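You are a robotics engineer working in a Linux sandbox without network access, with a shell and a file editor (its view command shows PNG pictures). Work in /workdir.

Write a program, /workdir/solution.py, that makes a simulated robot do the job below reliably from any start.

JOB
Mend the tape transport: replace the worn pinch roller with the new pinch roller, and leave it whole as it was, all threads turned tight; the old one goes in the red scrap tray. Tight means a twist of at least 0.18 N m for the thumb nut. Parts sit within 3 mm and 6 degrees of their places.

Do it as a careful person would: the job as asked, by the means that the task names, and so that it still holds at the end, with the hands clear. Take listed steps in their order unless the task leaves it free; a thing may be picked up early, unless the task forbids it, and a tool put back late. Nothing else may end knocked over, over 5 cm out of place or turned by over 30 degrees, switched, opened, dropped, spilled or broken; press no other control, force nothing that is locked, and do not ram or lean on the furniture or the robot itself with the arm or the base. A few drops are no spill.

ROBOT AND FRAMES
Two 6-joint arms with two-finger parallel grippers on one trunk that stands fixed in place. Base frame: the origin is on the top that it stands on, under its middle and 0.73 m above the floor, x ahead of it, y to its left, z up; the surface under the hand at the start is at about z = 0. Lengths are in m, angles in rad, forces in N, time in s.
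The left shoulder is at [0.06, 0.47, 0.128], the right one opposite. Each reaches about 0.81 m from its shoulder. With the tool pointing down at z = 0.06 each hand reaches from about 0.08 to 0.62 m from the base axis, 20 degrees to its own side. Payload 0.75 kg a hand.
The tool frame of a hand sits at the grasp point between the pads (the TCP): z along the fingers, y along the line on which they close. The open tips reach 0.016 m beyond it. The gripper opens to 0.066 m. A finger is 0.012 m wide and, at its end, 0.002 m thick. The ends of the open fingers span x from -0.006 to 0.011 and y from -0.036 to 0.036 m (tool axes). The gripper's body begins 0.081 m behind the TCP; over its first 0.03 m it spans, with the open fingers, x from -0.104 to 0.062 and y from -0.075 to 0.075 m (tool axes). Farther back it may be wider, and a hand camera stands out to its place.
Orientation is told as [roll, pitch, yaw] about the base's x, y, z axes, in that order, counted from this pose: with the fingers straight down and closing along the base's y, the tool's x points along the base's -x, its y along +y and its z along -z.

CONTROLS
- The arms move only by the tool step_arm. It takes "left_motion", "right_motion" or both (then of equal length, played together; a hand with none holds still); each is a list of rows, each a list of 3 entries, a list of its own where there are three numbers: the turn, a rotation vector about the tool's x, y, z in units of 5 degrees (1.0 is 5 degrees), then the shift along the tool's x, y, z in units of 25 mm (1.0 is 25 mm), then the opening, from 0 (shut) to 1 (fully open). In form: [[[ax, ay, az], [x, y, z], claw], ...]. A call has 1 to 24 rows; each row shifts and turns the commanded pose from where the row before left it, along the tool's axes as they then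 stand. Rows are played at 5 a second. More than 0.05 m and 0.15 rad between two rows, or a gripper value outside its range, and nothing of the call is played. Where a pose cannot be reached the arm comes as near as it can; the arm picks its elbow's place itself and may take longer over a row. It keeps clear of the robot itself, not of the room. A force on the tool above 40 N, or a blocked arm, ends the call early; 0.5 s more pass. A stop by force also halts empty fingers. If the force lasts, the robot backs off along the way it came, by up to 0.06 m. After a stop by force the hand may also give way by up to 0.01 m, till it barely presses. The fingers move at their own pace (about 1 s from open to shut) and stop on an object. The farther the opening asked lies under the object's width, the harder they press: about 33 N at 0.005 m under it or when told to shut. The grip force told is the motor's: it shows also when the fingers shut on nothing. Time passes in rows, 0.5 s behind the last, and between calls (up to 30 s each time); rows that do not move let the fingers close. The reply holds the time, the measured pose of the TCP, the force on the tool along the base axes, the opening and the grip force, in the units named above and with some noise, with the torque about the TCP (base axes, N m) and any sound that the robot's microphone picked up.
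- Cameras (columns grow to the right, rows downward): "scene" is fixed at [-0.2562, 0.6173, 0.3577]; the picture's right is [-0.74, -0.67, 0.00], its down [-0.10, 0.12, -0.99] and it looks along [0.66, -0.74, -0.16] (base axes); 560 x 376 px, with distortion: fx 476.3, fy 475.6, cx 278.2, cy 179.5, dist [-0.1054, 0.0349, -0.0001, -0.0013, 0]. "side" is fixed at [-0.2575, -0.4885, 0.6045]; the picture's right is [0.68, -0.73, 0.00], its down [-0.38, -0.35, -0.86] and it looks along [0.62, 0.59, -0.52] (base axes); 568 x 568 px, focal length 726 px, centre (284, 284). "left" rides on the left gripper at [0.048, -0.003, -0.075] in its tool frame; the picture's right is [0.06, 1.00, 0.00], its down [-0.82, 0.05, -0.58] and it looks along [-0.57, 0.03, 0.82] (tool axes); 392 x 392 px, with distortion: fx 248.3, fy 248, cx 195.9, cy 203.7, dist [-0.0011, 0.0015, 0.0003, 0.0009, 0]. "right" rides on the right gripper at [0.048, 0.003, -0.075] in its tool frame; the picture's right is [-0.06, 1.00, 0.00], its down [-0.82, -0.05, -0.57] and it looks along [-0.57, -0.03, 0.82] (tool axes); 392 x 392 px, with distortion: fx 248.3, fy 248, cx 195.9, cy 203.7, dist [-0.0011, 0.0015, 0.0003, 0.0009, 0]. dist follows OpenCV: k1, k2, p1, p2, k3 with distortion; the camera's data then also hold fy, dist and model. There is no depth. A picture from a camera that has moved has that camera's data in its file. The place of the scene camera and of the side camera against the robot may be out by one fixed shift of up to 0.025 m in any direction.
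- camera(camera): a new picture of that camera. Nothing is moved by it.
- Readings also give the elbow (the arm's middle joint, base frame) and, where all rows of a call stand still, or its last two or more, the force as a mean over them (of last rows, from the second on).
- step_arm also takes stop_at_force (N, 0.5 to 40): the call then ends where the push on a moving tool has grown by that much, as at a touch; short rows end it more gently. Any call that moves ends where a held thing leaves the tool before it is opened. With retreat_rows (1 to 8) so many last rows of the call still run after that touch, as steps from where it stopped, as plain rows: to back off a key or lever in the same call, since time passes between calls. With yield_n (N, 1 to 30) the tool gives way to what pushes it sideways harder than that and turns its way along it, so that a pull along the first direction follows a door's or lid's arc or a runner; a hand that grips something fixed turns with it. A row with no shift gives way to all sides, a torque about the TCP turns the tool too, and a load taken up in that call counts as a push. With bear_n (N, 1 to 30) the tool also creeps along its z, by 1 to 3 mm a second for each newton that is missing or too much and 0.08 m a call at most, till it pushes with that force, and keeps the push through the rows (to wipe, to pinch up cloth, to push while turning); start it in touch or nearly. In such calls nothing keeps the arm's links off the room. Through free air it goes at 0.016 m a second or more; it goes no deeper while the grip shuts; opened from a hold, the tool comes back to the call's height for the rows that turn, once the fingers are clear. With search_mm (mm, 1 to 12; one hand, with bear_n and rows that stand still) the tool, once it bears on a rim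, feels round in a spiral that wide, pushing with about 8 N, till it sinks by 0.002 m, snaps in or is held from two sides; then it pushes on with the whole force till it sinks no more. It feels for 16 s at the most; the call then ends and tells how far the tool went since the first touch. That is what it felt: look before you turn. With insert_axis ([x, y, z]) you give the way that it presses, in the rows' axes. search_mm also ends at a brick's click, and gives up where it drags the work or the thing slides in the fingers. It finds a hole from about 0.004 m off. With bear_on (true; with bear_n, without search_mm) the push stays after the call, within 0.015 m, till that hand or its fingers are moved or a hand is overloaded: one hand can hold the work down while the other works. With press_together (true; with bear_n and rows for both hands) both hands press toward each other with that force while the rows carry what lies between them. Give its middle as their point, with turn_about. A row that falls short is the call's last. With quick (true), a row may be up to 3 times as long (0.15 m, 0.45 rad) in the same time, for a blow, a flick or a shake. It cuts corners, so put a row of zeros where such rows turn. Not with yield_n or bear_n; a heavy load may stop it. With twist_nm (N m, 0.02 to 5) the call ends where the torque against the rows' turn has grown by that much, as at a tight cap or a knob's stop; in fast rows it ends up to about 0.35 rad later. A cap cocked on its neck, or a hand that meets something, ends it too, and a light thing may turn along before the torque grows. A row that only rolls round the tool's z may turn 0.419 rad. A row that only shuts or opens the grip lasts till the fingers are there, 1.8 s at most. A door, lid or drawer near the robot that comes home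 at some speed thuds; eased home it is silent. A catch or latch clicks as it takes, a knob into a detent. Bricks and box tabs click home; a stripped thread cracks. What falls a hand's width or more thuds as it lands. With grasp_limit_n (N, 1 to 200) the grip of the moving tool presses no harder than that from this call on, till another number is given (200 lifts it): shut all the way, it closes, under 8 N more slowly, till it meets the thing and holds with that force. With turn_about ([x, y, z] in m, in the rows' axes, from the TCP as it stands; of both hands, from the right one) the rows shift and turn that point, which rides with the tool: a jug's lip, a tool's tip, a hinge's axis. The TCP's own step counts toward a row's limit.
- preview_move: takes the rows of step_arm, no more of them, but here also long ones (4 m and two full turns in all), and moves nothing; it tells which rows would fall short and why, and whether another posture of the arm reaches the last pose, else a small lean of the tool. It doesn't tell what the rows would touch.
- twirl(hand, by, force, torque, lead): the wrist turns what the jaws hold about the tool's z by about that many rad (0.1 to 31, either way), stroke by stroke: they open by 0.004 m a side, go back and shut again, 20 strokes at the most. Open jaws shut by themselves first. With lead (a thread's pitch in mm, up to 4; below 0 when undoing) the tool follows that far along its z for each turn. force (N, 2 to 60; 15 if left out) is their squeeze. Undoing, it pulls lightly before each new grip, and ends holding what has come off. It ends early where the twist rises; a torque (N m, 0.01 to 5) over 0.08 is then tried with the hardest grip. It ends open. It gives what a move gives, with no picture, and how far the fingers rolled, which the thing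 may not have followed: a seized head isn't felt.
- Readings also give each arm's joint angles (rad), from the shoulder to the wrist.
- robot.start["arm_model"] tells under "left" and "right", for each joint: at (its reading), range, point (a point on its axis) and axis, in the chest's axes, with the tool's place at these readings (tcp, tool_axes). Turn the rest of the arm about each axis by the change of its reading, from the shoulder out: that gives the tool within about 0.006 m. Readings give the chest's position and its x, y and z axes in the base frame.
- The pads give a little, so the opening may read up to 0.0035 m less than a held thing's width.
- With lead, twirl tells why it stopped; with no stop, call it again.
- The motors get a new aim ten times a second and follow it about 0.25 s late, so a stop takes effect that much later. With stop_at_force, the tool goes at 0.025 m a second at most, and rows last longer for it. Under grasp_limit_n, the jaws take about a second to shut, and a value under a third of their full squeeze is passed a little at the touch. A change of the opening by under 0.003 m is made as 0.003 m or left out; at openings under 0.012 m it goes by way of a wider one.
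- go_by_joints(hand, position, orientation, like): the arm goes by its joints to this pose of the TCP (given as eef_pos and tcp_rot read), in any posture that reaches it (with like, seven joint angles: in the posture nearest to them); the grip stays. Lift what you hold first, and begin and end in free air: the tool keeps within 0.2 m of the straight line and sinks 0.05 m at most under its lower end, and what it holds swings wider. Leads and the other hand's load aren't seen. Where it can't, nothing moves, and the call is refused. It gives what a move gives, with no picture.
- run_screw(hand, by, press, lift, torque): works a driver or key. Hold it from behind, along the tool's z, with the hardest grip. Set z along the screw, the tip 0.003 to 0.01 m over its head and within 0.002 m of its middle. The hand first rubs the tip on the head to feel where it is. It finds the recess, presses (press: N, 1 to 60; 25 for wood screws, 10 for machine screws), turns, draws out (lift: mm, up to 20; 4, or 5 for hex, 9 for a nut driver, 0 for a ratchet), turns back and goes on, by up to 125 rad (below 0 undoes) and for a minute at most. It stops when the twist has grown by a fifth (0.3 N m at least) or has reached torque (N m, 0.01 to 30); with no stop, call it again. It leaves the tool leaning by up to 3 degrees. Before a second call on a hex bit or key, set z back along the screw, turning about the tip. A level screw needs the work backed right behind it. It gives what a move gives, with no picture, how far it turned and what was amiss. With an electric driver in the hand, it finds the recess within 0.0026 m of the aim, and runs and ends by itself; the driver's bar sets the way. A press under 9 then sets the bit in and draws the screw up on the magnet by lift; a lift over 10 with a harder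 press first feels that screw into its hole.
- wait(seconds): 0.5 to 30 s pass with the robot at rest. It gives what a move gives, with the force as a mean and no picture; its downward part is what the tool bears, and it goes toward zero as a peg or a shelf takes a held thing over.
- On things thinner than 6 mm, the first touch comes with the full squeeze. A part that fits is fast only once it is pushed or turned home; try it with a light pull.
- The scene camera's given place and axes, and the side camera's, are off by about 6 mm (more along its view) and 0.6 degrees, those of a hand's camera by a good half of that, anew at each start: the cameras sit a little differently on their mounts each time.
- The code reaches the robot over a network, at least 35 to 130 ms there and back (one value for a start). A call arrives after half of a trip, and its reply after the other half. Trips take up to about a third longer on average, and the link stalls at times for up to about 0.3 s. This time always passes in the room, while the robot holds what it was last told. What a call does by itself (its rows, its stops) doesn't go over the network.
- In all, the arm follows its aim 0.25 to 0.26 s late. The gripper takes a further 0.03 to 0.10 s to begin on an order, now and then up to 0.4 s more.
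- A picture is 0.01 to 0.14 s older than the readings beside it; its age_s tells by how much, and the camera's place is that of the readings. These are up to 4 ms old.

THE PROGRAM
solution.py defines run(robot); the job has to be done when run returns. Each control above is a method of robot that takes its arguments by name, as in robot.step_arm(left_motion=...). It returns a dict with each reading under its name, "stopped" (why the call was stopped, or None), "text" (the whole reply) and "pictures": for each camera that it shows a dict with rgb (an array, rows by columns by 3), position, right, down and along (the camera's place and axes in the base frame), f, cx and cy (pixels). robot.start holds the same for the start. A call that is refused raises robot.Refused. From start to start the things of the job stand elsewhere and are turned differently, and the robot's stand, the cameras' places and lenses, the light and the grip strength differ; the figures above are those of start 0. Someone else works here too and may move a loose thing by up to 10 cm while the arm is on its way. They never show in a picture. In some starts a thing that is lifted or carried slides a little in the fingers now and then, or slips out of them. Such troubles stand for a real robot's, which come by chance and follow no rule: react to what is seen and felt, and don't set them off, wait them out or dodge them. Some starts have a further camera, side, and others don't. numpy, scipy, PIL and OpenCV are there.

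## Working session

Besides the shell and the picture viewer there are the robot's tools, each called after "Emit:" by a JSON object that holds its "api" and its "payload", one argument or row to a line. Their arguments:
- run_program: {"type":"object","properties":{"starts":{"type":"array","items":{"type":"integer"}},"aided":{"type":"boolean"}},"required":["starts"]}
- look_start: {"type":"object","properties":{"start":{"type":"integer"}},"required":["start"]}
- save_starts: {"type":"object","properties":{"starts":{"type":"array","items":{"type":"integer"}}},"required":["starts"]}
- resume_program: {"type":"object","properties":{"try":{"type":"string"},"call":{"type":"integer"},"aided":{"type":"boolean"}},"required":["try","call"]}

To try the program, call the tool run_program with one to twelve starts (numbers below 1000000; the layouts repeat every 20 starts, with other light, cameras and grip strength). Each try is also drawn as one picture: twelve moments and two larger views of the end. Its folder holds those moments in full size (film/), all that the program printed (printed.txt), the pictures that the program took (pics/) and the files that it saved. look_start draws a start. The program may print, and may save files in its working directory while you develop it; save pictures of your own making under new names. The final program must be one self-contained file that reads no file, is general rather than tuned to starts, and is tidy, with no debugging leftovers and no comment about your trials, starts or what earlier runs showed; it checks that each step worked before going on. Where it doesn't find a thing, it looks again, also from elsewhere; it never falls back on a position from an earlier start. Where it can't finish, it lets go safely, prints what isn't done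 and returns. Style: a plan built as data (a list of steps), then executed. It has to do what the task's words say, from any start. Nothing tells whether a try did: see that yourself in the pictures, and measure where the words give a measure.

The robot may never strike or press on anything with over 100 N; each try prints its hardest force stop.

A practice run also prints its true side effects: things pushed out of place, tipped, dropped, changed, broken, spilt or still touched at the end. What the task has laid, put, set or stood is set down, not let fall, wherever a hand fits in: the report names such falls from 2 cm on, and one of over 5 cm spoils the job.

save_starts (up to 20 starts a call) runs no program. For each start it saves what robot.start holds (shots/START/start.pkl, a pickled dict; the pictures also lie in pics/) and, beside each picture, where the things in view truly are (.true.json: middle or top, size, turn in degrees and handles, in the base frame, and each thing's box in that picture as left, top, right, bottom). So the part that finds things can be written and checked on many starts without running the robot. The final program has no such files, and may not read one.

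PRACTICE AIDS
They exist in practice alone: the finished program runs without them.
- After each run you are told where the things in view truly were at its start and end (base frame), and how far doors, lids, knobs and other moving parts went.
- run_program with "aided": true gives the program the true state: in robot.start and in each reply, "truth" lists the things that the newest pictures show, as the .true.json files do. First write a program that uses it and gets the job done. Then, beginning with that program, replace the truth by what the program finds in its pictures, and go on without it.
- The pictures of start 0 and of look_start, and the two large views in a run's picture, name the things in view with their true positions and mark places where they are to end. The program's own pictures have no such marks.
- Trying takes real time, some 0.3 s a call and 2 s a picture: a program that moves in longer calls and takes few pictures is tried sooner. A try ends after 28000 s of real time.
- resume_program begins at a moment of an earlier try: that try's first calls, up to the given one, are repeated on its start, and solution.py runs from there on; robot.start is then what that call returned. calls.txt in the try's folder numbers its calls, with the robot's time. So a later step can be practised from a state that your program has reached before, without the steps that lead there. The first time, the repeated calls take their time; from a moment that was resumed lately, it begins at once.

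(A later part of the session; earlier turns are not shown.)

```bash
cd /workdir; cmp solution.py cand034.py && echo "solution == cand034"; diff final029.py cand034.py; nproc; ls -dt */ | head -20
```

```text
solution == cand034
1406c1406
<         """Shuts the fingers on the part, which they centre between them."""
---
>         """Shuts the fingers on the part, lightly at first so that it settles between them, then firmly."""
1408c1408
<         arm.play([0.0], touching=True)
---
>         arm.play([part.width - 0.0015, 0.0], touching=True)
2
src034/
runs/
__pycache__/
src029/
data/
shots/
src023/
src021/
src019/
src017/
src016/
src015/
src014/
v/
src/
src013/
pics/
start0/
```

```bash
cd /workdir/runs; ls -d 029* 023* 03* | head -60; for d in 029_start* 023_start*; do [ -d $d ] || continue; f=$(find $d -type f -printf '%T@\n' | sort -n | sed -n '1p;$p' | xargs); set -- $f; echo "$d first $(date -u -d @$1 +%a_%H:%M:%S) last $(date -u -d @$2 +%a_%H:%M:%S) calls $(wc -l < $d/calls.txt) pics $(ls $d/pics 2>/dev/null | grep -c png)"; done; ls -la --time-style=full-iso /workdir/cand029.py /workdir/cand023.py /workdir/final029.py /workdir/cand034.py; for d in 03*_start*; do f=$(find $d -type f -printf '%T@\n' | sort -n | sed -n '1p;$p' | xargs); set -- $f; echo "$d first $(date -u -d @$1 +%a_%H:%M:%S) last $(date -u -d @$2 +%a_%H:%M:%S)"; done
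```

```text
023_start124
023_start125
023_start126
023_start127
023_start128
023_start129
023_start130
023_start131
023_start136
023_start138
023_start139
023_start142
029_start132
029_start133
029_start134
029_start135
029_start137
029_start140
029_start141
029_start143
029_start144
029_start145
029_start147
029_start158
030_start144
031_start144
032_start144
033_start144
029_start132 first Thu_00:00:00 last Wed_01:24:37 calls 893 pics 197
029_start133 first Thu_00:00:00 last Wed_01:14:08 calls 756 pics 185
029_start134 first Thu_00:00:00 last Wed_01:22:24 calls 882 pics 201
029_start135 first Thu_00:00:00 last Wed_01:20:21 calls 860 pics 207
029_start137 first Thu_00:00:00 last Wed_01:20:09 calls 847 pics 208
029_start140 first Thu_00:00:00 last Wed_01:22:16 calls 867 pics 215
029_start141 first Thu_00:00:00 last Wed_01:16:20 calls 783 pics 183
029_start143 first Thu_00:00:00 last Wed_01:16:45 calls 805 pics 191
029_start144 first Thu_00:00:00 last Wed_00:28:34 calls 395 pics 100
029_start145 first Thu_00:00:00 last Wed_01:05:54 calls 684 pics 179
029_start147 first Thu_00:00:00 last Wed_01:11:51 calls 780 pics 185
029_start158 first Thu_00:00:00 last Wed_01:16:19 calls 796 pics 186
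023_start124 first Thu_00:00:00 last Tue_21:47:01 calls 837 pics 185
023_start125 first Thu_00:00:00 last Tue_21:36:23 calls 844 pics 190
023_start126 first Thu_00:00:00 last Tue_21:32:00 calls 814 pics 187
023_start127 first Thu_00:00:00 last Tue_21:34:14 calls 819 pics 205
023_start128 first Thu_00:00:00 last Tue_21:29:06 calls 723 pics 182
023_start129 first Thu_00:00:00 last Tue_21:36:02 calls 790 pics 192
023_start130 first Thu_00:00:00 last Tue_21:40:37 calls 836 pics 214
023_start131 first Thu_00:00:00 last Tue_21:36:22 calls 829 pics 209
023_start136 first Thu_00:00:00 last Tue_21:30:52 calls 804 pics 203
023_start138 first Thu_00:00:00 last Tue_21:35:02 calls 826 pics 186
023_start139 first Thu_00:00:00 last Tue_21:27:28 calls 767 pics 195
023_start142 first Thu_00:00:00 last Tue_21:42:24 calls 906 pics 207
-rw-r--r-- 1 agent agent 96091 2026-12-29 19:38:15.076410913 +0000 /workdir/cand023.py
-rw-r--r-- 1 agent agent 96631 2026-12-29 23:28:31.771786469 +0000 /workdir/cand029.py
-rw-r--r-- 1 agent agent 96683 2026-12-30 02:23:53.040845907 +0000 /workdir/cand034.py
-rw-r--r-- 1 agent agent 96631 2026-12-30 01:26:07.483210255 +0000 /workdir/final029.py
030_start144 first Thu_00:00:00 last Wed_02:10:41
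031_start144 first Thu_00:00:00 last Wed_02:14:40
032_start144 first Thu_00:00:00 last Wed_02:16:49
033_start144 first Thu_00:00:00 last Wed_02:19:48
```

```bash
cd /workdir; sed -n 1395,1425p solution.py; grep -n "close_on" solution.py
```

```text
        """Puts the open fingers round a part."""
        if part.fallen and not self.has_room(arm, part):
            raise Trouble(f"there is no room to grip the {part.name}")
        _, grasp = self.best_grasp(arm, part, part.frame, lead)
        clear = 0.009 + (part.height - part.tips if grasp[2, 2] < -0.99 else part.radius + 0.005)
        self.travel(arm, backed(part.frame @ grasp, clear), part.span)
        self.steer(arm, lambda: backed(part.frame @ grasp, clear), 0.001, 0.004, part)
        self.move(arm, (part.frame @ grasp, 0.04))
        self.steer(arm, lambda: part.frame @ grasp, 0.0007, 0.0012)

    def close_on(self, arm, part):
        """Shuts the fingers on the part, lightly at first so that it settles between them, then firmly."""
        local = inv(arm.frame) @ part.frame
        arm.play([part.width - 0.0015, 0.0], touching=True)
        if abs(arm.opening - part.width) > 0.002:
            raise Trouble(f"the fingers missed the {part.name}")
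        local[1, 3] -= carry(local, part.centre)[1]
        part.carrier, part.local = arm, local
        part.untouched = part.gauged = part.fallen = False

    def draw(self, arm, distance, most_force):
        """Draws a held part straight up in short steps, harder while it sticks. Returns whether it came."""
        start, force, risen = arm.frame, 0.0, 0.0
        while risen < distance and force <= most_force:
            arm.play([arm.reach(raised(start, risen + 0.004))] * 2, touching=True, force=force)
            self.check_hold(arm)
            before, risen = risen, arm.frame[2, 3] - start[2, 3]
            force += 2.5 * (risen - before < 0.0015)
        arm.play([arm.joints], touching=True)
        self.world.shake_deck(0.001)
        return risen >= distance
1405:    def close_on(self, arm, part):
1439:        self.close_on(arm, part)
1745:            self.close_on(arm, roller)
```

```bash
cd /workdir; cp final029.py solution.py; cmp solution.py cand029.py && echo "solution.py is byte-identical to the program of run 029"; ls runs/029_start132; for f in runs/029_start132/solution.py runs/029_start132/*.py; do [ -f $f ] && cmp $f solution.py && echo "same as $f"; done
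export OMP_NUM_THREADS=1; python3 -m py_compile solution.py && echo compiles; grep -nE "^(import|from) " solution.py; echo "--- file access / aids / leftovers:"; grep -nEi "\bopen\(|pickle|np\.(load|save)|imread|imwrite|truth|/workdir|TODO|debug|\btrial|earlier run|start [0-9]" solution.py; echo "--- plan and run:"; sed -n '/^PLAN/,$p' solution.py
```

```text
solution.py is byte-identical to the program of run 029
calls.txt
film
film.png
pics
printed.txt
solution.py
same as runs/029_start132/solution.py
same as runs/029_start132/solution.py
compiles
7:from itertools import chain, islice, product
9:import cv2
10:import numpy as np
11:from scipy.linalg import block_diag
12:from scipy.ndimage import maximum_filter
13:from scipy.signal import fftconvolve
14:from scipy.spatial.transform import Rotation
--- file access / aids / leftovers:
1071:        centre, trials = carry(thing.frame, thing.centre), []
1076:                trials.append((sum(fit.merit for fit in fits), frame))
1077:        return self.adopt(thing, [frame for _, frame in sorted(trials, key=lambda pair: -pair[0])])
--- plan and run:
PLAN = [
    (Job.find_transport,),
    (Job.find_loose, "scrap tray"),
    (Job.find_loose, "new roller"),
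    (Job.unscrew, "left nut"),
    (Job.lay_aside, "left nut"),
    (Job.unscrew, "right nut"),
    (Job.lay_aside, "right nut"),
    (Job.lay_aside, "cover"),
    (Job.lay_aside, "left spacer"),
    (Job.lay_aside, "right spacer"),
    (Job.lay_aside, "shield"),
    (Job.gather,),
    (Job.pull_off, "worn roller", "cap"),
    (Job.put_on, "new roller"),
    (Job.put_on, "cap"),
    (Job.push_home, "cap", "new roller"),
    (Job.scrap, "worn roller"),
    (Job.put_on, "shield"),
    (Job.put_on, "right spacer"),
    (Job.put_on, "left spacer"),
    (Job.put_on, "cover"),
    (Job.start_nut, "right nut"),
    (Job.tighten, "right nut"),
    (Job.start_nut, "left nut"),
    (Job.tighten, "left nut"),
    (Job.clear_hands,),
]


def run(robot):
    job = Job(robot)
    for number, step in enumerate(PLAN):
        if not job.attempt(*step):
            job.attempt(Job.give_up)
            print("Not done:", "; ".join(" ".join((action.__name__, *names)) for action, *names in PLAN[number:]))
            return
    print("The new pinch roller is in, the transport is whole and the worn roller lies in the scrap tray.")
```

```bash
cd /workdir/runs; for d in 029_start*; do echo "== $d"; cut -c1-200 $d/printed.txt | tail -8; done
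```

```text
== 029_start132
The new pinch roller is in, the transport is whole and the worn roller lies in the scrap tray.
== 029_start133
The new pinch roller is in, the transport is whole and the worn roller lies in the scrap tray.
== 029_start134
The new pinch roller is in, the transport is whole and the worn roller lies in the scrap tray.
== 029_start135
lay_aside cover: the cover slipped out of the fingers
The new pinch roller is in, the transport is whole and the worn roller lies in the scrap tray.
== 029_start137
lay_aside right nut: the right nut slipped out of the fingers
The new pinch roller is in, the transport is whole and the worn roller lies in the scrap tray.
== 029_start140
put_on new roller: the new roller is not where it was
The new pinch roller is in, the transport is whole and the worn roller lies in the scrap tray.
== 029_start141
The new pinch roller is in, the transport is whole and the worn roller lies in the scrap tray.
== 029_start143
The new pinch roller is in, the transport is whole and the worn roller lies in the scrap tray.
== 029_start144
put_on cap: the fingers missed the cap
put_on cap: the left arm was hindered: out of reach
put_on cap: the left arm was hindered: out of reach
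put_on cap: the left arm was hindered: out of reach
put_on cap: the left arm was hindered: out of reach
put_on cap: the left arm was hindered: out of reach
Not done: put_on cap; push_home cap new roller; scrap worn roller; put_on shield; put_on right spacer; put_on left spacer; put_on cover; start_nut right nut; tighten right nut; start_nut left nut; tig
== 029_start145
The new pinch roller is in, the transport is whole and the worn roller lies in the scrap tray.
== 029_start147
The new pinch roller is in, the transport is whole and the worn roller lies in the scrap tray.
== 029_start158
The new pinch roller is in, the transport is whole and the worn roller lies in the scrap tray.
```

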